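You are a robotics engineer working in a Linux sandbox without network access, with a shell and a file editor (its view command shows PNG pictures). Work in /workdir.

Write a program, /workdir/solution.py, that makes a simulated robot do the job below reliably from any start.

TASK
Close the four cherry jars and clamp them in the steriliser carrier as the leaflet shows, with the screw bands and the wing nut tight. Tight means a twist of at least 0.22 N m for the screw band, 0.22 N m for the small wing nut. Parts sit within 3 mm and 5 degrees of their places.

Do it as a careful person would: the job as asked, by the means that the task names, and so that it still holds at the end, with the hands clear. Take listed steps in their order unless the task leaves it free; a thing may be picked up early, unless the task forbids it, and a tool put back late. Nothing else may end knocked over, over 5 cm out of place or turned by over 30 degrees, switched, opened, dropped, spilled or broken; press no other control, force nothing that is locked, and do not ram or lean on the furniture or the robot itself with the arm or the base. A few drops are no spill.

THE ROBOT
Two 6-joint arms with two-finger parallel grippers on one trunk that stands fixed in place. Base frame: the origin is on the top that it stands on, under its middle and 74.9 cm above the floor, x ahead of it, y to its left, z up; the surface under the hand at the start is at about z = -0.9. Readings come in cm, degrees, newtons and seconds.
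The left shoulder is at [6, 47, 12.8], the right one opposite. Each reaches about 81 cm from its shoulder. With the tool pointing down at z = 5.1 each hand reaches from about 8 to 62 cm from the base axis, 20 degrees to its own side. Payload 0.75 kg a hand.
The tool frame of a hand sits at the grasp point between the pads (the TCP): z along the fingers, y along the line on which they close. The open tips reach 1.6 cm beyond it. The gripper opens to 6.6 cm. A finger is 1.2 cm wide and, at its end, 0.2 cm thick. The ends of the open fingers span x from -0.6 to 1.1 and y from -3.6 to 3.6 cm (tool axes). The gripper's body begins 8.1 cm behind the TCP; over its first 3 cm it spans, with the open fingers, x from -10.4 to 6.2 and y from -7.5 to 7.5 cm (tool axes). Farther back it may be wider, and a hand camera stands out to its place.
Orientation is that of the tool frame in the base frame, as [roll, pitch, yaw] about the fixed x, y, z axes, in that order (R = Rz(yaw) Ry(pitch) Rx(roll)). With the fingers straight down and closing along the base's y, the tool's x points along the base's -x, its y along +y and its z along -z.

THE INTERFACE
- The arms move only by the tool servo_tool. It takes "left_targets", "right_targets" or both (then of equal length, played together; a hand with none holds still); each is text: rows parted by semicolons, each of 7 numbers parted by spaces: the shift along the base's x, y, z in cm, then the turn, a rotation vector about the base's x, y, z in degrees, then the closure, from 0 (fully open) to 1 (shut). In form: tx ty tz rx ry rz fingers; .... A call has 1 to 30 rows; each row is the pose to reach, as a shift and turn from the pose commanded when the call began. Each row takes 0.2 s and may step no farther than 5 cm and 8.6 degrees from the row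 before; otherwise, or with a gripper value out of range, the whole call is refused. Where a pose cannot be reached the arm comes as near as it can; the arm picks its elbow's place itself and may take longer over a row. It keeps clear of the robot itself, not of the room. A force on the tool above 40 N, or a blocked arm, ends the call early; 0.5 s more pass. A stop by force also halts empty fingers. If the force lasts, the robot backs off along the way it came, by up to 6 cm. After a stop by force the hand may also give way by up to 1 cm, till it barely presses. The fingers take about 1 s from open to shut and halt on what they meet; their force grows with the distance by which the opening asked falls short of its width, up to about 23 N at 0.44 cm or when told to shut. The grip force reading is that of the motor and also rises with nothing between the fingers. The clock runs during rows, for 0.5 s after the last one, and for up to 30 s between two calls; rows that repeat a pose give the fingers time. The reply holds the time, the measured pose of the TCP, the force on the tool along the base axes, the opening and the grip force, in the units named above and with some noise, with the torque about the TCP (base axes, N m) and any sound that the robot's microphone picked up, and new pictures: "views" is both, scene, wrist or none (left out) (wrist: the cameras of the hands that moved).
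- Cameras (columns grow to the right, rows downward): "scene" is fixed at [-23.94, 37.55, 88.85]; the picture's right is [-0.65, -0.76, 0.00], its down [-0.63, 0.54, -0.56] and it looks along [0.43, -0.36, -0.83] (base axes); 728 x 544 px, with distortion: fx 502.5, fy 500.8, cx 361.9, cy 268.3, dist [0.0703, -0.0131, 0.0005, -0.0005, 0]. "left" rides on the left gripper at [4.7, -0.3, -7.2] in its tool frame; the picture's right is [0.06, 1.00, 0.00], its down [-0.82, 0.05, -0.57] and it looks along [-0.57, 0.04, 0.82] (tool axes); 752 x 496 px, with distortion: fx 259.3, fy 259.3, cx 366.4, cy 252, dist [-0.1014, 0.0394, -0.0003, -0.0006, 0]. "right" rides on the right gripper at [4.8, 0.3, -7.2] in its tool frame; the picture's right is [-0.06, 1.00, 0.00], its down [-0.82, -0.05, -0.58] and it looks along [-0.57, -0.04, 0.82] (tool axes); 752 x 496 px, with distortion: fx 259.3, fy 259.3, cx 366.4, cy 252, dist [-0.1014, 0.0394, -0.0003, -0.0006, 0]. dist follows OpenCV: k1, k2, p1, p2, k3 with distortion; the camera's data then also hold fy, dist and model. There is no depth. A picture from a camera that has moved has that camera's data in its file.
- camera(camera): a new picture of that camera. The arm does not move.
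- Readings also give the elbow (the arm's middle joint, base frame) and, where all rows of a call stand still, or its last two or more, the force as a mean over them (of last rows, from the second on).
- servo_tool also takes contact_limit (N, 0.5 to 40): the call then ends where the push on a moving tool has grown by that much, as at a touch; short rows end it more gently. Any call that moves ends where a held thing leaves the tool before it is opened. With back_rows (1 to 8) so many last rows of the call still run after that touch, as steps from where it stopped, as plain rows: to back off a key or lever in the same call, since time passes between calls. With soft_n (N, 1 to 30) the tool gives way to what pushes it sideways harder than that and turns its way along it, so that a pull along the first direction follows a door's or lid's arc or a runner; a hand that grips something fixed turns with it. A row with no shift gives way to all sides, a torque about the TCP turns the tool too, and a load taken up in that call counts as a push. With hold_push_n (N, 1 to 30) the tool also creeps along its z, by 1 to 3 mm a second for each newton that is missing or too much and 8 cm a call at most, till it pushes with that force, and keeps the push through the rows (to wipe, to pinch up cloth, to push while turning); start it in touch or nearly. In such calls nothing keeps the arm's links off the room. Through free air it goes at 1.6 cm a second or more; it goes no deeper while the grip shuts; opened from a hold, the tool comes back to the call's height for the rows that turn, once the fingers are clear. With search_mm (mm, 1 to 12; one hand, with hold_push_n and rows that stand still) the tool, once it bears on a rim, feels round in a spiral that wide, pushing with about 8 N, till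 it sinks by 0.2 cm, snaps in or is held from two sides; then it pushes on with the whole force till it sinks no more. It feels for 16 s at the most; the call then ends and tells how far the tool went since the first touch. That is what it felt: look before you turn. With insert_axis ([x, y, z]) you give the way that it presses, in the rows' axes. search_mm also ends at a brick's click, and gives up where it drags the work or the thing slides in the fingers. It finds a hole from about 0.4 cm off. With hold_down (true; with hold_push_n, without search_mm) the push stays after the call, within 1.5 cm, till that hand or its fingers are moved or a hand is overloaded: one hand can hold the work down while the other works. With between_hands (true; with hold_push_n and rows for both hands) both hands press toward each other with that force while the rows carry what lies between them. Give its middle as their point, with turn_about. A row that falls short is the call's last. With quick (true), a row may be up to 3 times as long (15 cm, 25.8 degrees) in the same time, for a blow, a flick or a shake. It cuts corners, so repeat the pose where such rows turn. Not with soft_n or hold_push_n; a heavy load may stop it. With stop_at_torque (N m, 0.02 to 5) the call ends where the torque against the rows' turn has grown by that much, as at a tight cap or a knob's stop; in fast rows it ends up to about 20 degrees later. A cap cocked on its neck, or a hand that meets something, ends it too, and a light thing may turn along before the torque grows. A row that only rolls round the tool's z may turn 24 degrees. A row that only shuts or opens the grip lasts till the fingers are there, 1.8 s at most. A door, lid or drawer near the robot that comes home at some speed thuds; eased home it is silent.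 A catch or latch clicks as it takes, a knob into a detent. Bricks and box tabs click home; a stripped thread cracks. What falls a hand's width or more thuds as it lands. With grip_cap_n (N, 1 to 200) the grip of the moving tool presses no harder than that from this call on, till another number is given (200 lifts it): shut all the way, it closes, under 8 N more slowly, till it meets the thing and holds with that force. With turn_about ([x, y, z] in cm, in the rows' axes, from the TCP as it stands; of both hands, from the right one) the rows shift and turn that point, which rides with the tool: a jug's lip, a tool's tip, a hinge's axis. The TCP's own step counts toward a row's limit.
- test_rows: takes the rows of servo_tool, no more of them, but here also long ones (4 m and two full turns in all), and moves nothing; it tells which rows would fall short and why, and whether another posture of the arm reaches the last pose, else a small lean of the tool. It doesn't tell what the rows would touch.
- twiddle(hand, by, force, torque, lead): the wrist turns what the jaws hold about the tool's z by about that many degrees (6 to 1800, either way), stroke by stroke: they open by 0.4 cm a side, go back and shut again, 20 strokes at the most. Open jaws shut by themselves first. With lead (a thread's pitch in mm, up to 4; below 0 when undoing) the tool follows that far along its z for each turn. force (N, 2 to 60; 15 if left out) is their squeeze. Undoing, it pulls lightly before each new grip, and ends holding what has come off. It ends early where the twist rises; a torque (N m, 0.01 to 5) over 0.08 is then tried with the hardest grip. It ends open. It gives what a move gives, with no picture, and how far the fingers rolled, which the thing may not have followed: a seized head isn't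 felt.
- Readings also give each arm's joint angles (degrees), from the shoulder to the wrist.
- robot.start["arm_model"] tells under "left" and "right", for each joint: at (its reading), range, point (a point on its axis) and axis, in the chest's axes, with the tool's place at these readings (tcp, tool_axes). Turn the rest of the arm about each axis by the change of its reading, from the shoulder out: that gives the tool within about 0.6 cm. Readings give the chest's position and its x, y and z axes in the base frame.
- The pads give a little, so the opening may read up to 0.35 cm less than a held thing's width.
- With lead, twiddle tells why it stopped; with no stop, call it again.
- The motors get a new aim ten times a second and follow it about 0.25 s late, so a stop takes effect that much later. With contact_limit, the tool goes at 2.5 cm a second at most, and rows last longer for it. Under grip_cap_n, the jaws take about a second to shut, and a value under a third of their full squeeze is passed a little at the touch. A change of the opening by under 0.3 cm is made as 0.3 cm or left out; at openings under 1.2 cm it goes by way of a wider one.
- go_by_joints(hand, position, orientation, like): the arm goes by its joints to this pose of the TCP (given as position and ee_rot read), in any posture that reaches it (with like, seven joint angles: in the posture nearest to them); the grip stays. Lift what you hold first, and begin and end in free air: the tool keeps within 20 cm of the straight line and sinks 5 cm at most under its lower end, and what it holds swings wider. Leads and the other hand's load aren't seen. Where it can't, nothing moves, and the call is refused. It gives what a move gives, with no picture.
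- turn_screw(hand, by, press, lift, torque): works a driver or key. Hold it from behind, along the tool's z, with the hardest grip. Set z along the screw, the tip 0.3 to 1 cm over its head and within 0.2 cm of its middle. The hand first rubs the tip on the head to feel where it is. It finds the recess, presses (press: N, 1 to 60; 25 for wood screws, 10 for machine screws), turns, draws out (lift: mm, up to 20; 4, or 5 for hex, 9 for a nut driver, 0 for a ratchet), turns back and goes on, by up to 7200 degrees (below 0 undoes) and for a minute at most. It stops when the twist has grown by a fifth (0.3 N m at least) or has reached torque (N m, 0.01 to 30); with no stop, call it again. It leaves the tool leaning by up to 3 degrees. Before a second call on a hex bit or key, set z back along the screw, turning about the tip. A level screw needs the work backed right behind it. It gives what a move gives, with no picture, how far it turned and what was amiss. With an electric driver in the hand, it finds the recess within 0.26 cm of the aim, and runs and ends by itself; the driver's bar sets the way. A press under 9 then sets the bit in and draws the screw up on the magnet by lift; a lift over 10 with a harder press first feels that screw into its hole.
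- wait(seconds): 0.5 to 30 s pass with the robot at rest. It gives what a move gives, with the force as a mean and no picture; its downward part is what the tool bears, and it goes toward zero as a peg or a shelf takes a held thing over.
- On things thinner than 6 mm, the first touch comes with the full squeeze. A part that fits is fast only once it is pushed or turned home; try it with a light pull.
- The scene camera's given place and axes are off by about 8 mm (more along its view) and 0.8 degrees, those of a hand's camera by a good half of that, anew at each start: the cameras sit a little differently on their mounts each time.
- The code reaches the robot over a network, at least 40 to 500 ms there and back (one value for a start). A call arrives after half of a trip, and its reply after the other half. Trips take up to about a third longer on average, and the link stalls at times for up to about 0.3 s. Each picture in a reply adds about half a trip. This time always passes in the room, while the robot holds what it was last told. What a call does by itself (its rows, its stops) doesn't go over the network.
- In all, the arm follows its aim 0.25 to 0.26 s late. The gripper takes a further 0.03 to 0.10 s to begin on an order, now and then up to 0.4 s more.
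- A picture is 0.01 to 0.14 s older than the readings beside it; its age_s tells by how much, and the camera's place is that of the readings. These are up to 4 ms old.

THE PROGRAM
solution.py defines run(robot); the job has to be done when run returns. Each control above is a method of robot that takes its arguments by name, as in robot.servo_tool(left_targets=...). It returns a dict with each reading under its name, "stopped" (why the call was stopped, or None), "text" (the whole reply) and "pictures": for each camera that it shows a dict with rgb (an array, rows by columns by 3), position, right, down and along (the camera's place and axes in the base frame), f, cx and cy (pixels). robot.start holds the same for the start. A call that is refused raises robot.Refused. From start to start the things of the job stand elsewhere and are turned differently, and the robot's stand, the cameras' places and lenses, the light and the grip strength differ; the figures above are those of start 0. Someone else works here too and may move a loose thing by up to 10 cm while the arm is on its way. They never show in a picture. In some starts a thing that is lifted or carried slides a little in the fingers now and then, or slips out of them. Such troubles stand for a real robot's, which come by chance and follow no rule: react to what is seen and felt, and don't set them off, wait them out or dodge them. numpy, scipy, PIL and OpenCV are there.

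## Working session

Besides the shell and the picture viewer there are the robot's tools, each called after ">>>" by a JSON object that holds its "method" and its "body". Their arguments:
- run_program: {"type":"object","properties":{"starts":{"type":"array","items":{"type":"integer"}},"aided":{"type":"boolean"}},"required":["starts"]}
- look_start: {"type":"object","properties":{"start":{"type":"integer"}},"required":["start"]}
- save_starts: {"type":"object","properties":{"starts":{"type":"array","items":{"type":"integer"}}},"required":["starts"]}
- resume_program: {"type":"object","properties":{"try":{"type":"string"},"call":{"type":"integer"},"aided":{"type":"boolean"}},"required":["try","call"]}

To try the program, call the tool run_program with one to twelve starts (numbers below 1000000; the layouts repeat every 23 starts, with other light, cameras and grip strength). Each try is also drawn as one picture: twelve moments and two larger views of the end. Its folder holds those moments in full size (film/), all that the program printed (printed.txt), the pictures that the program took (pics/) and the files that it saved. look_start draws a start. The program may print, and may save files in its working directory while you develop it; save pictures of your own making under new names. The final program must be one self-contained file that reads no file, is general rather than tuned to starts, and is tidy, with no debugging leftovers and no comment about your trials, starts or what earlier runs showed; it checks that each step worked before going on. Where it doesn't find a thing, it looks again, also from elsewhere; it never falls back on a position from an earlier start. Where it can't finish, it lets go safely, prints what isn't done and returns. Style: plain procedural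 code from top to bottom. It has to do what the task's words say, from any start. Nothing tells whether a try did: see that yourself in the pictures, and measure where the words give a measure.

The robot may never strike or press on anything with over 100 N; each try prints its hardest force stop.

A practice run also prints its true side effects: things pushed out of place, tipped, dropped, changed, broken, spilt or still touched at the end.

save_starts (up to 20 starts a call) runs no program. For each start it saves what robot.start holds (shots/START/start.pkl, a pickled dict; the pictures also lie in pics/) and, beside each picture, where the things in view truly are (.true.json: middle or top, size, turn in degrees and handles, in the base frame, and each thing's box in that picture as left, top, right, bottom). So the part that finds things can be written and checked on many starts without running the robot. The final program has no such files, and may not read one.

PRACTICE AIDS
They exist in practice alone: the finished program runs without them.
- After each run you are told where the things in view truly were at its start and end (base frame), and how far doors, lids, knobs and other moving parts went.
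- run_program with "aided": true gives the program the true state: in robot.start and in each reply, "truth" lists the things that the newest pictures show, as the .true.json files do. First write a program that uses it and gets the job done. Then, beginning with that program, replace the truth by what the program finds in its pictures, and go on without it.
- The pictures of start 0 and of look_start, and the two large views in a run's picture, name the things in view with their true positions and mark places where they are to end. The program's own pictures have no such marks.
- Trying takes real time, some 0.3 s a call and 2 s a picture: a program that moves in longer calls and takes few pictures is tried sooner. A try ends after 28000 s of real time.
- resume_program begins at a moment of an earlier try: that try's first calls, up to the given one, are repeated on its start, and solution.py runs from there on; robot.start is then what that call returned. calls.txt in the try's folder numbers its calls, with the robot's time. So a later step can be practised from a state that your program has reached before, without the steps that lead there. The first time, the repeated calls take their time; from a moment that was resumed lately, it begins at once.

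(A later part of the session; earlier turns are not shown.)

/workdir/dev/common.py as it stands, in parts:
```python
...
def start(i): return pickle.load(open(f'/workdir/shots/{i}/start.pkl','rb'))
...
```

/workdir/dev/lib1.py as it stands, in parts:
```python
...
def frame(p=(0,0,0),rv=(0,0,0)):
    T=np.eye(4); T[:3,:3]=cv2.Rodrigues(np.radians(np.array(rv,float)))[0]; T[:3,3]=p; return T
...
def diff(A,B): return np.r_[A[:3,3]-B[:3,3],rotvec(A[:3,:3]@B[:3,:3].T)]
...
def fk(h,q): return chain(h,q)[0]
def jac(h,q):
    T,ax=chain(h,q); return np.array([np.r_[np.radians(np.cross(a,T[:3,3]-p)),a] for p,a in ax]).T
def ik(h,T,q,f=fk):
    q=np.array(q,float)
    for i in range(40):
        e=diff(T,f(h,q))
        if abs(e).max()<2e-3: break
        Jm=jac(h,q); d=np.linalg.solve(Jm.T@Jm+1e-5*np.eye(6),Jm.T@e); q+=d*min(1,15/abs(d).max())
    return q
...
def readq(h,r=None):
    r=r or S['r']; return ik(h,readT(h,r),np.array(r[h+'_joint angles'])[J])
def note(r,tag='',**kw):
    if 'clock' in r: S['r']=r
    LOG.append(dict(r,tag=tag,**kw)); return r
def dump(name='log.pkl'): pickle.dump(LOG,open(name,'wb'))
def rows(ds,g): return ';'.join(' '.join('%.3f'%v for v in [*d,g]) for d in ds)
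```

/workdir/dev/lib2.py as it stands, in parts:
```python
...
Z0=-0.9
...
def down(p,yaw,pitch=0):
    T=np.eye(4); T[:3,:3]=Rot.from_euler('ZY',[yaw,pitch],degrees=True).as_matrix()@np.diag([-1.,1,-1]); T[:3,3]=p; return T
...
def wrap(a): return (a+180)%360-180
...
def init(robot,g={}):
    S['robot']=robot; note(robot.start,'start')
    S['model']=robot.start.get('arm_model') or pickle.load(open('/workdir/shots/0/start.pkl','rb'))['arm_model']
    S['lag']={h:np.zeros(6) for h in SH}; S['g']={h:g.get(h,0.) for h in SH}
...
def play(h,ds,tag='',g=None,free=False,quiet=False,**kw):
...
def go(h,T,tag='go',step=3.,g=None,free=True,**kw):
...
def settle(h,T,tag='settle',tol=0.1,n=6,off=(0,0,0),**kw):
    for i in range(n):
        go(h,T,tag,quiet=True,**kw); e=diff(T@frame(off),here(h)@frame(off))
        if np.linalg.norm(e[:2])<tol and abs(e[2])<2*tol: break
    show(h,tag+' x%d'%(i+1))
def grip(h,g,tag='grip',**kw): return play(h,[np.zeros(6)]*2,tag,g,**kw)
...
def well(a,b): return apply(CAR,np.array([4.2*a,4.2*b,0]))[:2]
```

>>> {"method": "resume_program", "body": {"try": "006_start0", "call": 105, "aided": true}}

```text
start 0: the program ran to its end; ended at 221 s after 73 calls; force stops 0; side effects: canner band3 is still touched; picture: runs/008_start0/film.png
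truly, at the start (base frame, cm): small cherry jar middle [27.0, 24.0, 2.7], turned -29.0 degrees; glass stopper middle [9.7, 12.1, 0.0], turned 5.0 degrees; small cherry jar middle [41.2, 42.2, 2.7], turned 117.0 degrees; glass stopper middle [51.5, -11.2, 0.0], turned 162.0 degrees; small cherry jar middle [47.1, 30.8, 2.7], turned 66.0 degrees; glass stopper middle [36.0, -15.7, 0.0], turned -10.0 degrees; small cherry jar middle [6.6, 27.0, 2.7], turned -125.0 degrees; glass stopper middle [28.6, -17.4, 0.0], turned -96.0 degrees; hold-down cross middle [48.3, 14.6, 0.2], turned -48.0 degrees; screw band middle [24.1, -40.5, -0.1], turned -132.0 degrees; screw band middle [5.9, -17.0, -0.1], turned -101.0 degrees; screw band middle [49.7, -2.3, -0.1], turned 10.0 degrees; screw band middle [40.2, -28.8, -0.1], turned -85.0 degrees; small wing nut middle [20.8, 32.8, 0.0], turned 16.0 degrees; steriliser carrier middle [27.3, 3.9, 5.3], turned -87.0 degrees; leaflet middle [72.1, 3.6, 12.3], turned -85.0 degrees
truly, at the end (base frame, cm): small cherry jar middle [23.6, -0.5, 3.6], turned -61.0 degrees; glass stopper middle [23.9, -0.5, 7.6], turned 73.0 degrees; small cherry jar middle [41.2, 42.2, 2.7], turned 117.0 degrees; glass stopper middle [51.5, -11.2, 0.0], turned 162.0 degrees; small cherry jar middle [47.1, 30.8, 2.7], turned 66.0 degrees; glass stopper middle [36.0, -15.7, 0.0], turned -10.0 degrees; small cherry jar middle [6.6, 27.0, 2.7], turned -125.0 degrees; glass stopper middle [28.6, -17.4, 0.0], turned -96.0 degrees; hold-down cross middle [48.3, 14.6, 0.2], turned -48.0 degrees; screw band middle [24.1, -40.5, -0.1], turned -132.0 degrees; screw band middle [5.9, -17.0, -0.1], turned -101.0 degrees; screw band middle [49.7, -2.3, -0.1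], turned 10.0 degrees; screw band middle [23.8, -0.5, 7.1], turned 147.0 degrees; small wing nut middle [20.8, 32.8, 0.0], turned 16.0 degrees; steriliser carrier middle [27.3, 3.9, 5.3], turned -87.0 degrees
 19.5] T [-0.38, -0.02, 0.05] w 5.64 22.8  
47 turn t=194 [23.51 -0.42  8.82] tilt [0.1 2.1] hd 11 F [-2.2, -7.2, 21.6] T [-0.71, 0.02, 0.13] w 5.68 23.1  
    TRUTH screw band [23.4, -0.4, 7.1] yaw -115.0 tilt 1 z [7.1 8.8] 
    TRUTH small cherry jar [23.4, -0.4, 3.5] yaw -65.0 tilt 1 z [0.7 8. ] 
      rel -50.0
48 ease t=196 [23.38 -0.45  8.79] tilt [-0.2  2. ] hd 10 F [-2.09, -6.32, 7.44] T [0.25, -0.14, 0.04] w 5.64 22.7  
49 grip t=197 [23.35 -0.68  8.51] tilt [-0.5  1. ] hd 10 F [-2.55, -7.11, -0.28] T [0.01, 0.01, 0.02] w 6.6 0.0  
50 back t=199 [23.25 -0.61  8.45] tilt [-1.1  0.7] hd 110 F [-2.68, -6.94, -0.3] T [0.06, -0.02, -0.08] w 6.6 0.0  
51 fwd t=200 [23.35 -0.59  8.55] tilt [-0.8  0.6] hd 100 F [-2.58, -7.36, -1.24] T [0.06, 0.01, 0.06] w 6.6 0.0  
54 settle x3 t=203 [23.45 -0.58  9.26] tilt [ 0.  -0.1] hd 100 F [0.2, 4.3, 1.4] T [-0.08, -0.03, -0.06] w 6.6 0.1  
55 grip t=205 [23.39 -0.53  9.25] tilt [-0.1 -0.1] hd 100 F [1.22, 2.29, 0.65] T [0.05, -0.07, -0.05] w 5.64 23.2  
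56 press t=206 [23.39 -0.48  9.12] tilt [0.3 1. ] hd 100 F [-0.76, -1.9, 13.94] T [-0.39, 0.16, -0.08] w 5.64 23.6  
57 turn t=208 [23.55 -0.22  8.02] tilt [0.  2.3] hd 56 F [-0.7, -3.5, 17.5] T [-0.24, 0.06, 0.1] w 5.68 23.3  
58 turn t=210 [25.21 -0.25  6.84] tilt [0.7 4.1] hd 12 F [4.1, -3.2, 19.2] T [-0.68, -0.86, 0.73] w 5.08 22.1  
    TRUTH screw band [23.2, -0.6, 7.0] yaw 144.0 tilt 2 z [7.  8.8] 
    TRUTH small cherry jar [23.3, -0.5, 3.5] yaw -65.0 tilt 2 z [0.7 8.1] 
      rel -151.0
59 ease t=212 [25.03 -0.49  6.92] tilt [-0.   3.4] hd 10 F [4.94, -0.1, 9.38] T [0.17, -0.41, 0.09] w 5.05 21.6  
60 grip t=213 [23.27 -0.32  6.54] tilt [-1.3  2.4] hd 10 F [1.29, 0.69, 1.82] T [0.0, -0.04, 0.03] w 6.6 0.2  
61 back t=215 [23.4  -0.52  6.09] tilt [-0.4  2. ] hd 110 F [2.07, 4.13, 0.96] T [-0.05, 0.01, -0.06] w 6.6 0.1  
62 fwd t=216 [23.35 -0.55  6.09] tilt [-0.6  2. ] hd 101 F [0.69, 1.41, 0.5] T [0.07, 0.0, 0.03] w 6.6 0.1  
65 settle x3 t=220 [23.8  -0.35 10.  ] tilt [0.3 0.6] hd 100 F [-1.4, 0.2, -2.8] T [-0.04, 0.02, -0.02] w 6.6 0.1  
66 grip t=221 [23.76 -0.29 10.17] tilt [0.3 0.9] hd 100 F [-0.72, 0.66, -0.49] T [0.04, 0.13, -0.03] w 5.64 23.1  
    TRUTH screw band [23.8, -0.5, 7.1] yaw 147.0 tilt 4 z [6.9 9. ] 
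    TRUTH small cherry jar [23.6, -0.5, 3.6] yaw -61.0 tilt 4 z [0.7 8.3] 
      rel -152.0
    TRUTH steriliser carrier [27.3, 3.9, 5.3] yaw -87.0 tilt 0 z [ 0.  12.5] 
    TRUTH glass stopper [23.9, -0.5, 7.6] yaw 73.0 tilt 4 z [7.3 9.6]
```

```bash
cd /workdir; cat runs/008_start0/printed.txt | cut -c1-170 | sed 's/small cherry //; s/    TRUTH/ T/' | head -52
```

```text
1 press t=128 [23.41 -0.48  9.57] tilt [0.2 0.4] hd 100 F [1.14, 1.28, 9.97] T [-0.13, 0.19, 0.02] w 5.68 22.7  
2 turn t=130 [23.45 -0.46  9.45] tilt [0.2 0.9] hd 56 F [0.6, 0.7, 9.6] T [-0.02, -0.15, 0.08] w 5.68 22.4  
3 turn t=132 [23.52 -0.52  9.38] tilt [-0.2  1.3] hd 11 F [0.9, 2.9, 10.7] T [-0.59, -0.09, 0.09] w 5.68 22.6  
 T screw band [23.4, -0.5, 7.4] yaw -117.0 tilt 0 z [7.5 9.2] 
 T jar [23.4, -0.5, 3.5] yaw -61.0 tilt 0 z [0.8 8. ] 
      rel -56.0
4 ease t=133 [23.48 -0.54  9.38] tilt [-0.3  1.3] hd 10 F [0.67, 1.0, 5.56] T [0.19, -0.16, 0.04] w 5.68 22.3  
5 grip t=134 [23.33 -0.72  9.37] tilt [-0.7  0.8] hd 10 F [-0.74, -2.92, 0.15] T [0.04, -0.03, 0.07] w 6.6 0.1  
6 back t=136 [23.37 -0.76  9.32] tilt [-0.6  0.7] hd 110 F [-0.88, -1.74, 0.63] T [-0.09, 0.04, -0.06] w 6.6 0.1  
7 fwd t=138 [23.42 -0.77  9.35] tilt [-0.4  0.6] hd 100 F [-0.34, -1.9, 0.88] T [-0.02, 0.07, 0.03] w 6.6 0.0  
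10 settle x3 t=141 [23.34 -0.48  9.1 ] tilt [-0.2 -0.4] hd 100 F [1.1, 2.3, -1.8] T [0.07, -0.05, -0.03] w 6.6 0.0  
11 grip t=142 [23.36 -0.45  9.1 ] tilt [-0.1 -0.3] hd 100 F [2.56, 6.82, 0.43] T [-0.07, 0.19, 0.03] w 5.68 22.4  
12 press t=144 [23.38 -0.43  9.04] tilt [0.1 0.2] hd 100 F [2.0, 4.42, 5.98] T [-0.26, 0.32, -0.02] w 5.64 22.9  
13 turn t=146 [23.44 -0.43  8.97] tilt [0.3 0.7] hd 55 F [-0.4, -2.1, 8.9] T [-0.24, 0.1, 0.06] w 5.64 22.9  
14 turn t=147 [23.49 -0.47  8.9 ] tilt [0.5 0.5] hd 11 F [-0.1, -0.3, 9.4] T [-0.56, -0.03, 0.08] w 5.64 23.0  
 T screw band [23.4, -0.5, 7.3] yaw 154.0 tilt 0 z [7.4 9. ] 
 T jar [23.4, -0.5, 3.5] yaw -61.0 tilt 0 z [0.8 8. ] 
      rel -145.0
15 ease t=149 [23.48 -0.47  8.9 ] tilt [0.4 0.5] hd 11 F [-0.39, -0.81, 6.03] T [-0.07, -0.13, 0.14] w 5.64 22.4  
16 grip t=150 [23.3  -0.43  8.92] tilt [0.1 0.6] hd 10 F [0.13, -0.3, 0.78] T [0.02, 0.0, 0.02] w 6.6 0.1  
17 back t=152 [23.35 -0.52  8.91] tilt [0.2 0.5] hd 110 F [-0.56, -2.01, 0.29] T [0.1, -0.06, -0.02] w 6.6 0.1  
18 fwd t=154 [23.37 -0.48  8.9 ] tilt [0.2 0.6] hd 100 F [-0.26, -0.77, 0.51] T [0.05, 0.0, 0.06] w 6.6 0.1  
21 settle x3 t=156 [23.33 -0.75  9.02] tilt [-0.2 -0.7] hd 100 F [0.9, 2.9, -1.1] T [0.01, -0.06, 0.01] w 6.6 0.0  
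22 grip t=158 [23.37 -0.77  9.02] tilt [-0.1 -0.8] hd 99 F [0.34, 1.92, -0.14] T [0.04, 0.02, -0.01] w 5.64 23.3  
23 press t=159 [23.44 -0.7   8.91] tilt [ 0.1 -0.3] hd 99 F [0.21, 0.87, 8.73] T [-0.3, 0.14, -0.01] w 5.64 22.4  
24 turn t=161 [23.32 -0.61  8.81] tilt [0.1 0.2] hd 55 F [-1.4, -0.6, 13.7] T [-0.28, 0.07, 0.08] w 5.64 22.9  
25 turn t=163 [23.23 -0.5   8.64] tilt [0.1 0.6] hd 10 F [-1.0, -1.9, 16.2] T [-0.33, 0.08, 0.06] w 5.64 22.7  
 T screw band [23.4, -0.4, 7.2] yaw 65.0 tilt 0 z [7.3 8.9] 
 T jar [23.4, -0.4, 3.5] yaw -62.0 tilt 0 z [0.8 8. ] 
      rel 127.0
26 ease t=164 [23.21 -0.53  8.58] tilt [-0.1  0.6] hd 10 F [-0.7, -1.87, 6.3] T [0.36, -0.07, 0.06] w 5.64 22.4  
27 grip t=166 [23.16 -0.82  8.58] tilt [-0.3 -0.2] hd 10 F [-1.84, -5.2, -0.22] T [0.07, 0.0, 0.01] w 6.6 0.0  
28 back t=168 [23.22 -0.81  8.45] tilt [-0.5 -0.4] hd 109 F [-2.54, -7.29, -0.62] T [0.1, 0.02, -0.09] w 6.6 0.1  
29 fwd t=169 [23.29 -0.76  8.47] tilt [-0.2 -0.4] hd 100 F [-0.34, -1.2, -0.02] T [-0.04, 0.06, 0.08] w 6.6 0.1  
32 settle x3 t=172 [23.35 -0.66  9.13] tilt [-0.2 -0.5] hd 100 F [0.1, 0.5, -2.2] T [0.0, -0.06, 0.03] w 6.6 0.0  
33 grip t=174 [23.37 -0.66  9.14] tilt [-0.2 -0.5] hd 100 F [-0.1, 0.16, -0.4] T [-0.02, 0.04, 0.02] w 5.64 23.0  
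34 press t=175 [23.43 -0.59  9.1 ] tilt [0.2 0.5] hd 100 F [-0.49, -1.17, 8.54] T [-0.43, 0.29, -0.02] w 5.64 23.3  
35 turn t=177 [23.42 -0.44  9.03] tilt [0.4 1.1] hd 55 F [-3.0, -5.4, 17.4] T [-0.43, 0.14, 0.05] w 5.64 22.8  
36 turn t=179 [23.42 -0.4   8.9 ] tilt [0.3 1.1] hd 10 F [-3.5, -10.1, 18.9] T [-0.51, -0.02, 0.12] w 5.64 23.4  
 T screw band [23.5, -0.3, 7.2] yaw -25.0 tilt 2 z [7.2 9. ] 
 T jar [23.4, -0.4, 3.5] yaw -64.0 tilt 2 z [0.7 8.1] 
      rel 39.0
37 ease t=180 [23.37 -0.4   8.87] tilt [0.  0.9] hd 10 F [-3.22, -7.88, 6.89] T [0.18, -0.17, 0.07] w 5.64 22.9  
38 grip t=182 [23.33 -0.42  8.71] tilt [-0.   0.7] hd 10 F [-2.28, -6.08, 0.31] T [0.01, -0.06, 0.09] w 6.6 0.0  
39 back t=184 [23.38 -0.45  8.55] tilt [-0.2  0.6] hd 109 F [-1.8, -4.7, 0.02] T [-0.08, 0.03, -0.02] w 6.6 0.1  
40 fwd t=185 [23.37 -0.56  8.56] tilt [-0.2  0.3] hd 100 F [-2.66, -7.07, -0.61] T [0.03, 0.05, 0.02] w 6.6 0.0  
43 settle x3 t=188 [23.53 -0.61  9.27] tilt [ 0.2 -0.4] hd 100 F [0.2, -0.5, -1.3] T [0.07, 0.0, 0.03] w 6.6 0.1  
44 grip t=189 [23.45 -0.48  9.28] tilt [ 0.1 -0.2] hd 100 F [0.54, 0.75, -0.11] T [0.21, -0.06, 0.03] w 5.64 23.0  
45 press t=190 [23.43 -0.43  9.25] tilt [0.5 0.7] hd 100 F [-1.02, -1.99, 11.01] T [-0.42, 0.22, 0.04] w 5.64 22.8  
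46 turn t=192 [23.46 -0.39  9.05] tilt [0.7 1.7] hd 55 F [-3.2, -10.5, 19.5] T [-0.38, -0.02, 0.05] w 5.64 22.8  
47 turn t=194 [23.51 -0.42  8.82] tilt [0.1 2.1] hd 11 F [-2.2, -7.2, 21.6] T [-0.71, 0.02, 0.13] w 5.68 23.1  
 T screw band [23.4, -0.4, 7.1] yaw -115.0 tilt 1 z [7.1 8.8] 
```

```bash
cd /workdir; cat >> dev/lib2.py <<'E'
KP=np.array([43,265,227,78,37,10.4])
def give(h,q,F,Tq=(0,0,0)):
    return np.degrees(jac(h,q).T@np.r_[np.array(F)*0.573,Tq]/KP)
def qrows(h,qs,tag='',**kw):
    A=fk(h,readq(h)+S['lag'][h]); return play(h,[diff(fk(h,q),A) for q in qs],tag,**kw)
def qmove(h,qb,n,hold=0,tag='',**kw):
    qa=readq(h)+S['lag'][h]; return qrows(h,[qa+(qb-qa)*k/n for k in range(1,n+1)]+[qb]*hold,tag,**kw)
def state(W):
    r=S['robot'].camera(camera='scene'); t=r['truth']
    b,j=[min([x for x in t if n in x['name']],key=lambda x:np.linalg.norm(np.array(x['centre'][:2])-W)) for n in ('band','jar')]
    print('   band',b['centre'],b['yaw'],b['tilt'],'jar',j['centre'],j['yaw'],j['tilt'],'rel',wrap(b['yaw']-j['yaw']))
E
cat > dev/e6.py <<'E'
def run(robot):
    init(robot,{'right':0,'left':0.3})
    try:
        h='right'; W=well(-1,-1); Z=np.zeros(6); e6=np.eye(6)[5]
        go(h,down([*W,Z0+13],110)); go(h,down([*(W+[1,2]),Z0+15],100))
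        for i,F in enumerate((10,10,10,6,14,18,22)):
            settle(h,down([*W,Z0+9.1],100),n=3)
            grip(h,1,quiet=True)
            q=readq(h)
            if i==0:
                for f in (0,2,4,6,8): qmove(h,q+give(h,q,[0,0,-f]),1,3,'press %d'%f)
            qp=q+give(h,q,[0,0,-F])
            qmove(h,qp,2,3,'press %d'%F)
            for k in range(1,6):
                r=qmove(h,qp+e6*k*(20 if i<3 else 8),3,0,'turn',quiet=k<5); print('     lag',S['lag'][h],r[h+'_wrist_force'],r[h+'_wrist_torque'])
            state(W)
            qmove(h,readq(h),2,1,'ease',quiet=True)
            grip(h,0,free=True,quiet=True)
            go(h,down([*W,Z0+9.1],104),quiet=True)
    finally: dump()
E
cat dev/lib1.py dev/lib2.py dev/e6.py > solution.py; sed -n '152,162p' runs/008_start0/calls.txt; wc -l runs/008_start0/calls.txt
```

```text
152 187.9 s servo_tool
153 189.1 s servo_tool
154 190.4 s servo_tool
155 192.2 s servo_tool
156 194.0 s servo_tool
157 194.1 s camera
158 195.5 s servo_tool
159 196.7 s servo_tool
160 198.7 s servo_tool
161 200.1 s servo_tool
162 201.1 s servo_tool
178 runs/008_start0/calls.txt
```

>>> {"method": "resume_program", "body": {"try": "008_start0", "call": 161, "aided": true}}

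```text
start 0: the program crashed; ended at 260 s after 42 calls; force stops 2, the hardest at 45 N; side effects: canner lid0 is still touched; canner band3 is still touched; picture: runs/009_start0/film.png
truly, at the start (base frame, cm): small cherry jar middle [27.0, 24.0, 2.7], turned -29.0 degrees; glass stopper middle [9.7, 12.1, 0.0], turned 5.0 degrees; small cherry jar middle [41.2, 42.2, 2.7], turned 117.0 degrees; glass stopper middle [51.5, -11.2, 0.0], turned 162.0 degrees; small cherry jar middle [47.1, 30.8, 2.7], turned 66.0 degrees; glass stopper middle [36.0, -15.7, 0.0], turned -10.0 degrees; small cherry jar middle [6.6, 27.0, 2.7], turned -125.0 degrees; glass stopper middle [28.6, -17.4, 0.0], turned -96.0 degrees; hold-down cross middle [48.3, 14.6, 0.2], turned -48.0 degrees; screw band middle [24.1, -40.5, -0.1], turned -132.0 degrees; screw band middle [5.9, -17.0, -0.1], turned -101.0 degrees; screw band middle [49.7, -2.3, -0.1], turned 10.0 degrees; screw band middle [40.2, -28.8, -0.1], turned -85.0 degrees; small wing nut middle [20.8, 32.8, 0.0], turned 16.0 degrees; steriliser carrier middle [27.3, 3.9, 5.3], turned -87.0 degrees; leaflet middle [72.1, 3.6, 12.3], turned -85.0 degrees
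truly, at the end (base frame, cm): small cherry jar middle [22.8, -0.5, 3.9], turned -78.0 degrees; glass stopper middle [22.1, -0.5, 7.8], turned 58.0 degrees; small cherry jar middle [41.2, 42.2, 2.7], turned 117.0 degrees; glass stopper middle [51.5, -11.2, 0.0], turned 162.0 degrees; small cherry jar middle [47.1, 30.8, 2.7], turned 66.0 degrees; glass stopper middle [36.0, -15.7, 0.0], turned -10.0 degrees; small cherry jar middle [6.6, 27.0, 2.7], turned -125.0 degrees; glass stopper middle [28.6, -17.4, 0.0], turned -96.0 degrees; hold-down cross middle [48.3, 14.6, 0.2], turned -48.0 degrees; screw band middle [24.1, -40.5, -0.1], turned -132.0 degrees; screw band middle [5.9, -17.0, -0.1], turned -101.0 degrees; screw band middle [49.7, -2.3, -0.1], turned 10.0 degrees; screw band middle [22.1, -0.5, 7.4], turned -126.0 degrees; small wing nut middle [20.8, 32.8, 0.0], turned 16.0 degrees; steriliser carrier middle [27.3, 3.9, 5.3], turned -87.0 degrees
 0.89  0.9   1.08 -1.27  0.39] [-1.1, -8.1, 9.6] [0.21, 0.22, 0.35]
     lag [-0.36  0.84  0.99  1.31 -1.66  0.27] [-2.1, -7.7, 10.3] [0.11, 0.28, 0.36]
30 turn t=246 [23.65 -0.92 10.26] tilt [ 0.9 -1.4] hd 0 F [-1.8, -12.1, 11.2] T [0.06, 0.17, 0.39] w 4.39 23.1  {'stops so far': '1, the hardest at 44 N'}
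     lag [-0.49  0.47  1.64  1.32 -2.81  0.27] [-1.8, -12.1, 11.2] [0.06, 0.17, 0.39]
   band [23.3, -0.3, 7.1] 142.0 2 jar [23.3, -0.4, 3.5] -166.0 2 rel -52.0
36 settle x3 t=255 [23.41 -0.25 10.19] tilt [0.5 1.4] hd 100 F [2.1, -2.9, 30.6] T [-0.44, 0.72, 0.12] w 6.53 0.0  {'stops so far': '1, the hardest at 44 N'}
38 press 10 t=258 [22.51 -0.24 10.14] tilt [0.1 0.7] hd 100 F [0.05, -6.83, 34.93] T [0.05, 0.43, -0.03] w 4.59 23.1  {'stops so far': '1, the hardest at 44 N'}
39 turn t=259 [22.65 -0.22 10.2 ] tilt [0.3 0.8] hd 92 F [1.1, 2.1, 3.6] T [-0.1, 0.11, -0.05] w 4.55 22.2 stopped in row 3 (right hand): the force on the tool passed its limit at 45 N (the readings are from after the stop); the commanded pose is now the measured one {'stops so far': '2, the hardest at 45 N'}
     lag [0. 0. 0. 0. 0. 0.] [1.1, 2.1, 3.6] [-0.1, 0.11, -0.05]
Traceback (most recent call last):
  File "solution.py", line 147, in run
    r=qmove(h,qp+e6*k*(20 if i<3 else 8),3,0,'turn',quiet=k<5); print('     lag',S['lag'][h],r[h+'_wrist_force'],r[h+'_wrist_torque'])
  File "solution.py", line 128, in qmove
    qa=readq(h)+S['lag'][h]; return qrows(h,[qa+(qb-qa)*k/n for k in range(1,n+1)]+[qb]*hold,tag,**kw)
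                                    ~~~~~^^^^^^^^^^^^^^^^^^^^^^^^^^^^^^^^^^^^^^^^^^^^^^^^^^^^^^^^^^^^^
  File "solution.py", line 126, in qrows
    A=fk(h,readq(h)+S['lag'][h]); return play(h,[diff(fk(h,q),A) for q in qs],tag,**kw)
                                         ~~~~^^^^^^^^^^^^^^^^^^^^^^^^^^^^^^^^^^^^^^^^^^
  File "solution.py", line 78, in play
    r=note(S['robot'].servo_tool(**{h+'_targets':rows(ds,S['g'][h])},**kw),tag)
           ~~~~~~~~~~~~~~~~~~~~~^^^^^^^^^^^^^^^^^^^^^^^^^^^^^^^^^^^^^^^^^^
Refused: row 1 steps farther than a row can; nothing moved
```

```bash
cd /workdir; cat runs/009_start0/printed.txt | cut -c1-130 | head -62
```

```text
1 go t=201 [23.33 -0.35 12.41] tilt [-0.7 -0.5] hd 110 F [-0.1, -0.6, -2.5] T [0.08, 0.0, -0.04] w 6.6 0.1  
2 go t=202 [24.56  1.58 15.73] tilt [0.8 0.8] hd 100 F [-3.6, -9.0, -3.1] T [0.07, 0.0, 0.09] w 6.6 0.1  
5 settle x3 t=206 [23.23 -0.33 10.36] tilt [-0.1  1.3] hd 100 F [-2.1, -4.8, 21.2] T [-0.17, 0.69, -0.1] w 6.6 0.1  
7 press 0 t=209 [23.57 -0.2  10.22] tilt [0.4 1. ] hd 100 F [-1.54, -2.77, 18.64] T [-0.44, 0.77, -0.07] w 4.39 23.1  
8 press 2 t=211 [23.57 -0.19 10.22] tilt [0.4 1.1] hd 101 F [-0.99, -0.57, 21.19] T [-0.35, 0.69, -0.06] w 4.39 22.8  
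9 press 4 t=212 [23.58 -0.21 10.21] tilt [0.5 1.1] hd 100 F [-0.98, -1.67, 22.4] T [-0.08, 0.75, 0.0] w 4.39 23.7  
10 press 6 t=214 [23.58 -0.2  10.21] tilt [0.5 1.1] hd 100 F [0.02, 0.77, 24.27] T [-0.5, 0.89, 0.06] w 4.39 23.2  
11 press 8 t=215 [23.58 -0.2  10.21] tilt [0.5 1.1] hd 100 F [-0.4, 0.76, 25.56] T [-0.47, 0.86, 0.05] w 4.39 23.8  
12 press 10 t=216 [23.58 -0.2  10.21] tilt [0.5 1.1] hd 100 F [-1.77, -4.91, 27.03] T [-0.34, 0.81, 0.03] w 4.39 22.8  
     lag [ 0.18  0.86  1.12  0.34 -0.54  2.01] [0.6, -3.9, 28.2] [-0.24, 0.81, 0.62]
     lag [ 0.73  0.87  1.03 -0.47 -0.71  2.68] [-0.6, -8.1, 27.0] [0.07, 0.72, 0.72]
     lag [ 0.81  0.84  1.06 -0.53 -1.    2.88] [-1.3, -9.0, 32.0] [-0.07, 0.42, 0.85]
     lag [ 0.9   1.12  0.67 -0.62 -0.96  3.8 ] [-1.0, -12.1, 34.4] [-0.09, 0.09, 1.02]
17 turn t=222 [23.82 -0.95 10.17] tilt [-0.7  1. ] hd 3 F [-2.1, -10.7, 33.5] T [-0.31, -0.08, 0.99] w 4.39 22.9  
     lag [ 0.94  1.73 -0.42 -1.   -0.04  3.83] [-2.1, -10.7, 33.5] [-0.31, -0.08, 0.99]
   band [23.5, -0.3, 7.1] 147.0 2 jar [23.4, -0.4, 3.5] -153.0 2 rel -60.0
23 settle t=232 [23.93 -0.26 10.29] tilt [0.7 1.8] hd 99 F [1.2, 2.5, 3.7] T [-0.1, 0.19, -0.04] w 6.57 0.0 stopped in row 2 (righ
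23 settle x3 t=232 [23.93 -0.26 10.29] tilt [0.7 1.8] hd 99 F [1.2, 2.5, 3.7] T [-0.1, 0.19, -0.04] w 6.57 0.0 stopped in row 2 (r
25 press 10 t=240 [23.86 -0.31 10.32] tilt [0.4 1.6] hd 99 F [0.55, 0.05, 6.75] T [0.2, -0.11, -0.04] w 4.36 22.5  {'stops so far'
     lag [ 0.11  0.99  0.68  0.32 -0.1   0.54] [1.6, -1.5, 6.9] [0.13, 0.13, 0.3]
     lag [-0.1   1.01  0.66  0.81 -0.41 -0.09] [1.3, -2.8, 8.6] [0.03, 0.25, 0.28]
     lag [-0.18  0.89  0.9   1.08 -1.27  0.39] [-1.1, -8.1, 9.6] [0.21, 0.22, 0.35]
     lag [-0.36  0.84  0.99  1.31 -1.66  0.27] [-2.1, -7.7, 10.3] [0.11, 0.28, 0.36]
30 turn t=246 [23.65 -0.92 10.26] tilt [ 0.9 -1.4] hd 0 F [-1.8, -12.1, 11.2] T [0.06, 0.17, 0.39] w 4.39 23.1  {'stops so far': '
     lag [-0.49  0.47  1.64  1.32 -2.81  0.27] [-1.8, -12.1, 11.2] [0.06, 0.17, 0.39]
   band [23.3, -0.3, 7.1] 142.0 2 jar [23.3, -0.4, 3.5] -166.0 2 rel -52.0
36 settle x3 t=255 [23.41 -0.25 10.19] tilt [0.5 1.4] hd 100 F [2.1, -2.9, 30.6] T [-0.44, 0.72, 0.12] w 6.53 0.0  {'stops so far'
38 press 10 t=258 [22.51 -0.24 10.14] tilt [0.1 0.7] hd 100 F [0.05, -6.83, 34.93] T [0.05, 0.43, -0.03] w 4.59 23.1  {'stops so f
39 turn t=259 [22.65 -0.22 10.2 ] tilt [0.3 0.8] hd 92 F [1.1, 2.1, 3.6] T [-0.1, 0.11, -0.05] w 4.55 22.2 stopped in row 3 (right
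     lag [0. 0. 0. 0. 0. 0.] [1.1, 2.1, 3.6] [-0.1, 0.11, -0.05]
Traceback (most recent call last):
  File "solution.py", line 147, in run
    r=qmove(h,qp+e6*k*(20 if i<3 else 8),3,0,'turn',quiet=k<5); print('     lag',S['lag'][h],r[h+'_wrist_force'],r[h+'_wrist_torqu
  File "solution.py", line 128, in qmove
    qa=readq(h)+S['lag'][h]; return qrows(h,[qa+(qb-qa)*k/n for k in range(1,n+1)]+[qb]*hold,tag,**kw)
                                    ~~~~~^^^^^^^^^^^^^^^^^^^^^^^^^^^^^^^^^^^^^^^^^^^^^^^^^^^^^^^^^^^^^
  File "solution.py", line 126, in qrows
    A=fk(h,readq(h)+S['lag'][h]); return play(h,[diff(fk(h,q),A) for q in qs],tag,**kw)
                                         ~~~~^^^^^^^^^^^^^^^^^^^^^^^^^^^^^^^^^^^^^^^^^^
  File "solution.py", line 78, in play
    r=note(S['robot'].servo_tool(**{h+'_targets':rows(ds,S['g'][h])},**kw),tag)
           ~~~~~~~~~~~~~~~~~~~~~^^^^^^^^^^^^^^^^^^^^^^^^^^^^^^^^^^^^^^^^^^
Refused: row 1 steps farther than a row can; nothing moved
```

```bash
cd /workdir; cat > dev/e6.py <<'E'
def run(robot):
    init(robot,{'right':0,'left':0.3})
    try:
        h='right'; W=well(-1,-1); Z=np.zeros(6); e6=np.eye(6)[5]
        go(h,down([*W,Z0+13],110),quiet=True); go(h,down([*(W+[1,2]),Z0+15],100),quiet=True); settle(h,down([*W,Z0+11.5],100))
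        for i,F in enumerate((10,10,10,5,14,18)):
            settle(h,down([*W,Z0+9.1],100),n=3)
            grip(h,1,quiet=True)
            q=readq(h)
            qp=q+give(h,q,[0,0,-F])
            qmove(h,qp,2,3,'press %d'%F)
            for k in range(1,6):
                r=qmove(h,qp+e6*k*(15 if i<3 else 8),3,0,'turn',quiet=k<5); print('     lag',S['lag'][h],r[h+'_wrist_force'],r[h+'_wrist_torque'][2])
            state(W)
            qmove(h,readq(h),2,1,'ease',quiet=True)
            grip(h,0,free=True,quiet=True)
            go(h,down([*W,Z0+9.1],104),quiet=True)
    finally: dump()
E
cat dev/lib1.py dev/lib2.py dev/e6.py > solution.py
```

```text
(no output)
```

>>> {"method": "resume_program", "body": {"try": "008_start0", "call": 161, "aided": true}}

```text
start 0: the program ran to its end; ended at 304 s after 84 calls; force stops 0; side effects: none; picture: runs/010_start0/film.png
truly, at the start (base frame, cm): small cherry jar middle [27.0, 24.0, 2.7], turned -29.0 degrees; glass stopper middle [9.7, 12.1, 0.0], turned 5.0 degrees; small cherry jar middle [41.2, 42.2, 2.7], turned 117.0 degrees; glass stopper middle [51.5, -11.2, 0.0], turned 162.0 degrees; small cherry jar middle [47.1, 30.8, 2.7], turned 66.0 degrees; glass stopper middle [36.0, -15.7, 0.0], turned -10.0 degrees; small cherry jar middle [6.6, 27.0, 2.7], turned -125.0 degrees; glass stopper middle [28.6, -17.4, 0.0], turned -96.0 degrees; hold-down cross middle [48.3, 14.6, 0.2], turned -48.0 degrees; screw band middle [24.1, -40.5, -0.1], turned -132.0 degrees; screw band middle [5.9, -17.0, -0.1], turned -101.0 degrees; screw band middle [49.7, -2.3, -0.1], turned 10.0 degrees; screw band middle [40.2, -28.8, -0.1], turned -85.0 degrees; small wing nut middle [20.8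, 32.8, 0.0], turned 16.0 degrees; steriliser carrier middle [27.3, 3.9, 5.3], turned -87.0 degrees; leaflet middle [72.1, 3.6, 12.3], turned -85.0 degrees
truly, at the end (base frame, cm): small cherry jar middle [23.4, -0.6, 3.5], turned 76.0 degrees; glass stopper middle [23.4, -0.6, 7.4], turned -149.0 degrees; small cherry jar middle [41.2, 42.2, 2.7], turned 117.0 degrees; glass stopper middle [51.5, -11.2, 0.0], turned 162.0 degrees; small cherry jar middle [47.1, 30.8, 2.7], turned 66.0 degrees; glass stopper middle [36.0, -15.7, 0.0], turned -10.0 degrees; small cherry jar middle [6.6, 27.0, 2.7], turned -125.0 degrees; glass stopper middle [28.6, -17.4, 0.0], turned -96.0 degrees; hold-down cross middle [48.3, 14.6, 0.2], turned -48.0 degrees; screw band middle [24.1, -40.5, -0.1], turned -132.0 degrees; screw band middle [5.9, -17.0, -0.1], turned -101.0 degrees; screw band middle [49.7, -2.3, -0.1], turned 10.0 degrees; screw band middle [23.4, -0.6, 6.9], turned -80.0 degrees; small wing nut middle [20.8, 32.8, 0.0], turned 16.0 degrees; steriliser carrier middle [27.3, 3.9, 5.3], turned -87.0 degrees
-1.5, -3.3, 2.3] T [0.42, 0.1, 0.23] w 5.64 22.4  
     lag [-0.93  0.37  1.95  1.8  -1.61 -0.38] [-1.5, -3.3, 2.3] 0.23
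   band [23.1, -0.6, 7.0] 35.0 3 jar [23.3, -0.6, 3.6] -170.0 3 rel -155.0
44 settle x3 t=258 [23.32 -0.53  8.99] tilt [-0.2 -0.2] hd 100 F [-0.2, -0.5, -3.0] T [0.0, -0.05, -0.05] w 6.6 0.0  
46 press 5 t=261 [23.35 -0.53  9.03] tilt [-0.2 -0.2] hd 100 F [-0.72, -1.81, 0.08] T [0.13, -0.02, -0.01] w 5.71 23.1  
     lag [-0.02  0.57  0.34  0.14 -0.05  0.05] [0.1, 0.3, 0.2] 0.06
     lag [-0.14  0.57  0.33  0.42  0.1  -0.15] [-1.2, -3.3, 0.2] 0.12
     lag [-0.37  0.51  0.5   0.91 -0.33 -0.4 ] [-3.2, -6.0, -0.8] 0.07
     lag [-0.64  0.58  0.45  1.25 -0.5  -0.95] [-1.9, -4.3, 0.2] 0.08
51 turn t=268 [23.15 -0.61  9.14] tilt [ 1.  -1.1] hd 60 F [-2.5, -6.6, 0.6] T [0.19, 0.07, 0.07] w 5.71 22.9  
     lag [-0.74  0.56  0.52  1.4  -0.63 -1.  ] [-2.5, -6.6, 0.6] 0.07
   band [23.1, -0.7, 7.0] -4.0 3 jar [23.3, -0.7, 3.6] 151.0 3 rel -155.0
56 settle x2 t=274 [23.39 -0.49  9.05] tilt [-0.2 -0. ] hd 100 F [3.4, 9.2, 0.7] T [-0.01, 0.03, -0.02] w 6.6 0.1  
58 press 14 t=277 [23.38 -0.53  9.03] tilt [ 0.1 -0.2] hd 100 F [2.8, 7.28, 10.31] T [0.01, 0.24, 0.03] w 5.64 22.8  
     lag [-0.15  1.5   1.    0.42 -0.01  0.45] [2.6, 4.9, 9.3] 0.35
     lag [-0.29  1.62  0.79  0.7   0.18  1.03] [3.2, 6.6, 11.4] 0.39
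     lag [-0.38  1.57  0.86  0.86  0.03  0.6 ] [2.4, 6.5, 9.8] 0.32
     lag [-0.45  1.53  0.96  1.13 -0.19  0.26] [1.0, -0.1, 7.5] 0.35
63 turn t=283 [23.27 -0.6   9.03] tilt [ 1.1 -1. ] hd 61 F [-0.4, -0.8, 7.9] T [0.17, 0.25, 0.35] w 5.64 22.8  
     lag [-0.53  1.44  1.11  1.19 -0.42  0.47] [-0.4, -0.8, 7.9] 0.35
   band [23.2, -0.7, 7.0] -42.0 1 jar [23.3, -0.7, 3.5] 114.0 1 rel -156.0
68 settle x2 t=290 [23.36 -0.57  9.07] tilt [-0.2 -0.2] hd 100 F [2.0, 6.7, -0.6] T [-0.03, 0.05, 0.0] w 6.6 0.1  
70 press 18 t=293 [23.35 -0.6   9.05] tilt [ 0.1 -0.1] hd 100 F [2.14, 4.68, 11.83] T [0.2, -0.05, -0.01] w 5.68 22.8  
     lag [-0.07  1.93  1.28  0.39  0.1   0.65] [-0.1, 0.9, 10.5] 0.31
     lag [-0.09  1.91  1.21  0.57  0.24  0.67] [0.4, 0.0, 11.6] 0.42
     lag [-0.29  1.88  1.21  0.93  0.18  0.37] [2.5, 1.1, 12.0] 0.38
     lag [-0.31  1.72  1.42  0.99 -0.04  0.24] [3.4, 4.4, 9.0] 0.28
75 turn t=299 [23.41 -0.62  8.91] tilt [ 1.1 -0.9] hd 61 F [1.1, 1.3, 10.2] T [0.29, 0.08, 0.42] w 5.71 23.4  
     lag [-0.33  1.72  1.39  1.17 -0.08  0.36] [1.1, 1.3, 10.2] 0.42
   band [23.4, -0.7, 6.9] -81.0 0 jar [23.4, -0.7, 3.5] 76.0 0 rel -157.0
```

```bash
cd /workdir; cat runs/010_start0/printed.txt | cut -c1-130 | head -30
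```

```text
4 settle x2 t=205 [23.28 -0.56 11.51] tilt [-0.1 -0.1] hd 100 F [1.7, 5.4, -1.0] T [0.04, -0.06, -0.07] w 6.6 0.0  
7 settle x3 t=208 [23.42 -0.49  9.17] tilt [0.1 0. ] hd 100 F [-2.3, -5.3, -2.3] T [0.05, -0.05, 0.01] w 6.6 0.0  
9 press 10 t=211 [23.41 -0.49  9.16] tilt [0.1 0. ] hd 100 F [-0.41, -2.01, 9.74] T [0.15, -0.16, -0.03] w 5.64 22.4  
     lag [-0.1   1.05  0.69  0.25 -0.02 -0.16] [-0.9, -5.5, 11.1] 0.1
     lag [-0.24  0.93  0.9   0.49 -0.21 -0.17] [-1.4, -3.9, 11.0] 0.08
     lag [-0.32  0.58  1.43  0.65 -0.78 -0.47] [-2.8, -7.8, 11.4] 0.09
     lag [-0.41  0.45  1.65  0.76 -1.06 -0.39] [-1.5, -4.5, 10.2] 0.08
14 turn t=217 [23.29 -0.41  9.08] tilt [ 0.6 -1.2] hd 25 F [-2.4, -5.8, 9.2] T [0.33, 0.2, 0.14] w 5.64 22.7  
     lag [-0.43  0.24  1.98  0.77 -1.44 -0.51] [-2.4, -5.8, 9.2] 0.14
   band [23.3, -0.4, 7.0] 170.0 1 jar [23.3, -0.5, 3.5] -66.0 1 rel -124.0
18 settle x1 t=223 [23.36 -0.61  9.05] tilt [-0.2 -0.2] hd 100 F [2.6, 5.9, -1.2] T [0.07, 0.07, 0.01] w 6.6 0.1  
20 press 10 t=226 [23.39 -0.66  9.05] tilt [-0.1 -0.2] hd 100 F [0.89, 2.45, 4.66] T [0.04, 0.01, 0.0] w 5.64 22.6  
     lag [-0.12  1.19  0.51  0.29  0.21  0.2 ] [-0.3, 1.0, 6.4] 0.08
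     lag [-0.41  1.19  0.52  0.79  0.04 -0.12] [-0.7, -3.7, 4.8] 0.09
     lag [-0.71  0.97  0.9   1.19 -0.47 -0.12] [-0.6, -2.0, 6.4] 0.31
     lag [-0.84  0.47  1.82  1.43 -1.41 -0.38] [-1.3, -4.3, 4.1] 0.27
25 turn t=232 [23.08 -0.49  9.13] tilt [ 1.  -1.8] hd 26 F [-1.6, -2.8, 4.2] T [0.45, 0.13, 0.26] w 5.64 22.5  
     lag [-1.    0.31  2.14  1.56 -1.63 -0.28] [-1.6, -2.8, 4.2] 0.26
   band [23.1, -0.5, 7.0] 105.0 3 jar [23.2, -0.6, 3.6] -102.0 2 rel -153.0
31 settle x3 t=241 [23.31 -0.57  9.05] tilt [-0.1 -0.2] hd 100 F [1.2, 1.7, -1.6] T [0.04, -0.04, -0.04] w 6.6 0.1  
33 press 10 t=244 [23.32 -0.59  9.04] tilt [-0.1 -0. ] hd 100 F [2.44, 7.11, 6.72] T [-0.14, 0.27, -0.01] w 5.71 23.0  
     lag [0.01 1.22 0.37 0.11 0.35 0.67] [1.6, 2.6, 6.1] 0.27
     lag [-0.27  1.22  0.38  0.76  0.3   0.42] [2.0, 5.9, 5.2] 0.26
     lag [-0.68  1.06  0.7   1.35 -0.29  0.06] [-0.8, -3.1, 3.6] 0.23
     lag [-0.87  0.41  1.85  1.68 -1.52 -0.28] [-1.3, -2.2, 4.8] 0.26
38 turn t=250 [23.15 -0.55  9.09] tilt [ 1.4 -1.8] hd 26 F [-1.5, -3.3, 2.3] T [0.42, 0.1, 0.23] w 5.64 22.4  
     lag [-0.93  0.37  1.95  1.8  -1.61 -0.38] [-1.5, -3.3, 2.3] 0.23
   band [23.1, -0.6, 7.0] 35.0 3 jar [23.3, -0.6, 3.6] -170.0 3 rel -155.0
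44 settle x3 t=258 [23.32 -0.53  8.99] tilt [-0.2 -0.2] hd 100 F [-0.2, -0.5, -3.0] T [0.0, -0.05, -0.05] w 6.6 0.0  
46 press 5 t=261 [23.35 -0.53  9.03] tilt [-0.2 -0.2] hd 100 F [-0.72, -1.81, 0.08] T [0.13, -0.02, -0.01] w 5.71 23.1  
```

```bash
cd /workdir; cat > dev/e7.py <<'E'
SH={'left':np.array([6,47.]),'right':np.array([6,-47.])}
SAG=np.array([0,0.7,0.55,0,0,0])
def azim(h,p): return np.degrees(np.arctan2(p[1]-SH[h][1],p[0]-SH[h][0]))
def wrap(a): return (a+180)%360-180
def pose(p,hd,z=(0,0,-1)):
    z=np.array(z,float)/np.linalg.norm(z); ax=np.cross([0,0,-1],z); s=np.linalg.norm(ax)
    return frame(p,ax/max(s,1e-9)*np.degrees(np.arctan2(s,-z[2])))@frame(rv=[0,0,hd])@frame(rv=[0,180,0])
def solve(h,T):
    s=1 if h=='left' else -1; a=azim(h,T[:3,3]); hd=np.degrees(np.arctan2(-T[0,1],T[1,1]))
    q=ik(h,T,[-s*a,10,80,0,90,s*wrap(hd-a)])
    return None if abs(diff(T,fk(h,q))).max()>0.05 or q[2]<25 or abs(q[5])>170 else q
def run(robot):
    note(robot.start); S['model']=robot.start['arm_model']; cmd={}
    for h in SH:
        T=fk(h,readq(h)-SAG); T[:3,:3]=np.diag([-1,1,-1.]); cmd[h]=ik(h,T,readq(h))
    C=None
    def go(h,T,tag,g=0,hold=1,**kw):
        q1=solve(h,T)
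        if q1 is None: print('unreach',h,T[:3,3]); return
        q1=q1-SAG
        while True:
            qa=cmd[h]; dq=q1-qa; part=min(1,150/max(abs(dq[5])+abs(dq[0]),1e-6)); qb=qa+dq*part
            A,B=fk(h,qa),fk(h,qb); d=diff(B,A)
            n=int(np.ceil(max(np.linalg.norm(d[:3])/4,np.linalg.norm(d[3:])/7.,1e-3)))
            ds=[np.r_[d[:3]*t,diff(fk(h,qa+(qb-qa)*t),A)[3:]] for t in np.arange(1,n+1)/n]
            cmd[h]=qb
            r=note(robot.servo_tool(**{h+'_targets':rows(ds+ds[-1:]*hold,g)},**(kw if part==1 else {})),tag,qc=qb,hand=h)
            if 'reach' in r['text'] or r['stopped']: print([l for l in r['text'].split('\n') if 'reach' in l],r['stopped'])
            if part==1: return r
    try:
        go('right',pose([28,-42,30],90),'park')
        for h,s in (('left',1),('right',-1)):
            for x,y,z,hd,tx,ty in ((28,42,30,-90,28,42),(30,32,30,0,30,32),(44,28,28,0,50,28),(37,12,26,-30,46,6),(24,26,30,-90,24,26),(9,23,30,0,7,23),(24,9,28,-90,25,6)):
                r=go(h,pose([x,y*s,z],hd*s,[tx-x,(ty-y)*s,-z]),'survey',views='wrist')
                for t in r['truth']:
                    if 'carrier' in t['name']: C=np.array([*t['centre'][:2],0])
            if C is None: C=np.array([28,-3,0.])
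            a=np.radians(azim(h,C)); u=np.array([np.cos(a),np.sin(a),0]); v=np.array([-u[1],u[0],0])*s
            for back,side,z,rel in ((4,0,17,-140),(7,-6,18,-70),(18,10,16,-10),(3,0,18,0),(6,7,22,70),(10,0,20,140)):
                while True:
                    p=C-u*back+v*side+[0,0,z]; T=pose(p,np.degrees(a)+rel*s,C-p)
                    if solve(h,T) is not None: break
                    back+=1
                go(h,T,'calib',views='wrist')
            for g in (0.5,0): go(h,pose([28,42*s,30],-90*s),'park',g,4,views='wrist' if g else 'none')
    finally: dump()
E
cat dev/lib1.py dev/e7.py > solution.py
```

```text
(no output)
```

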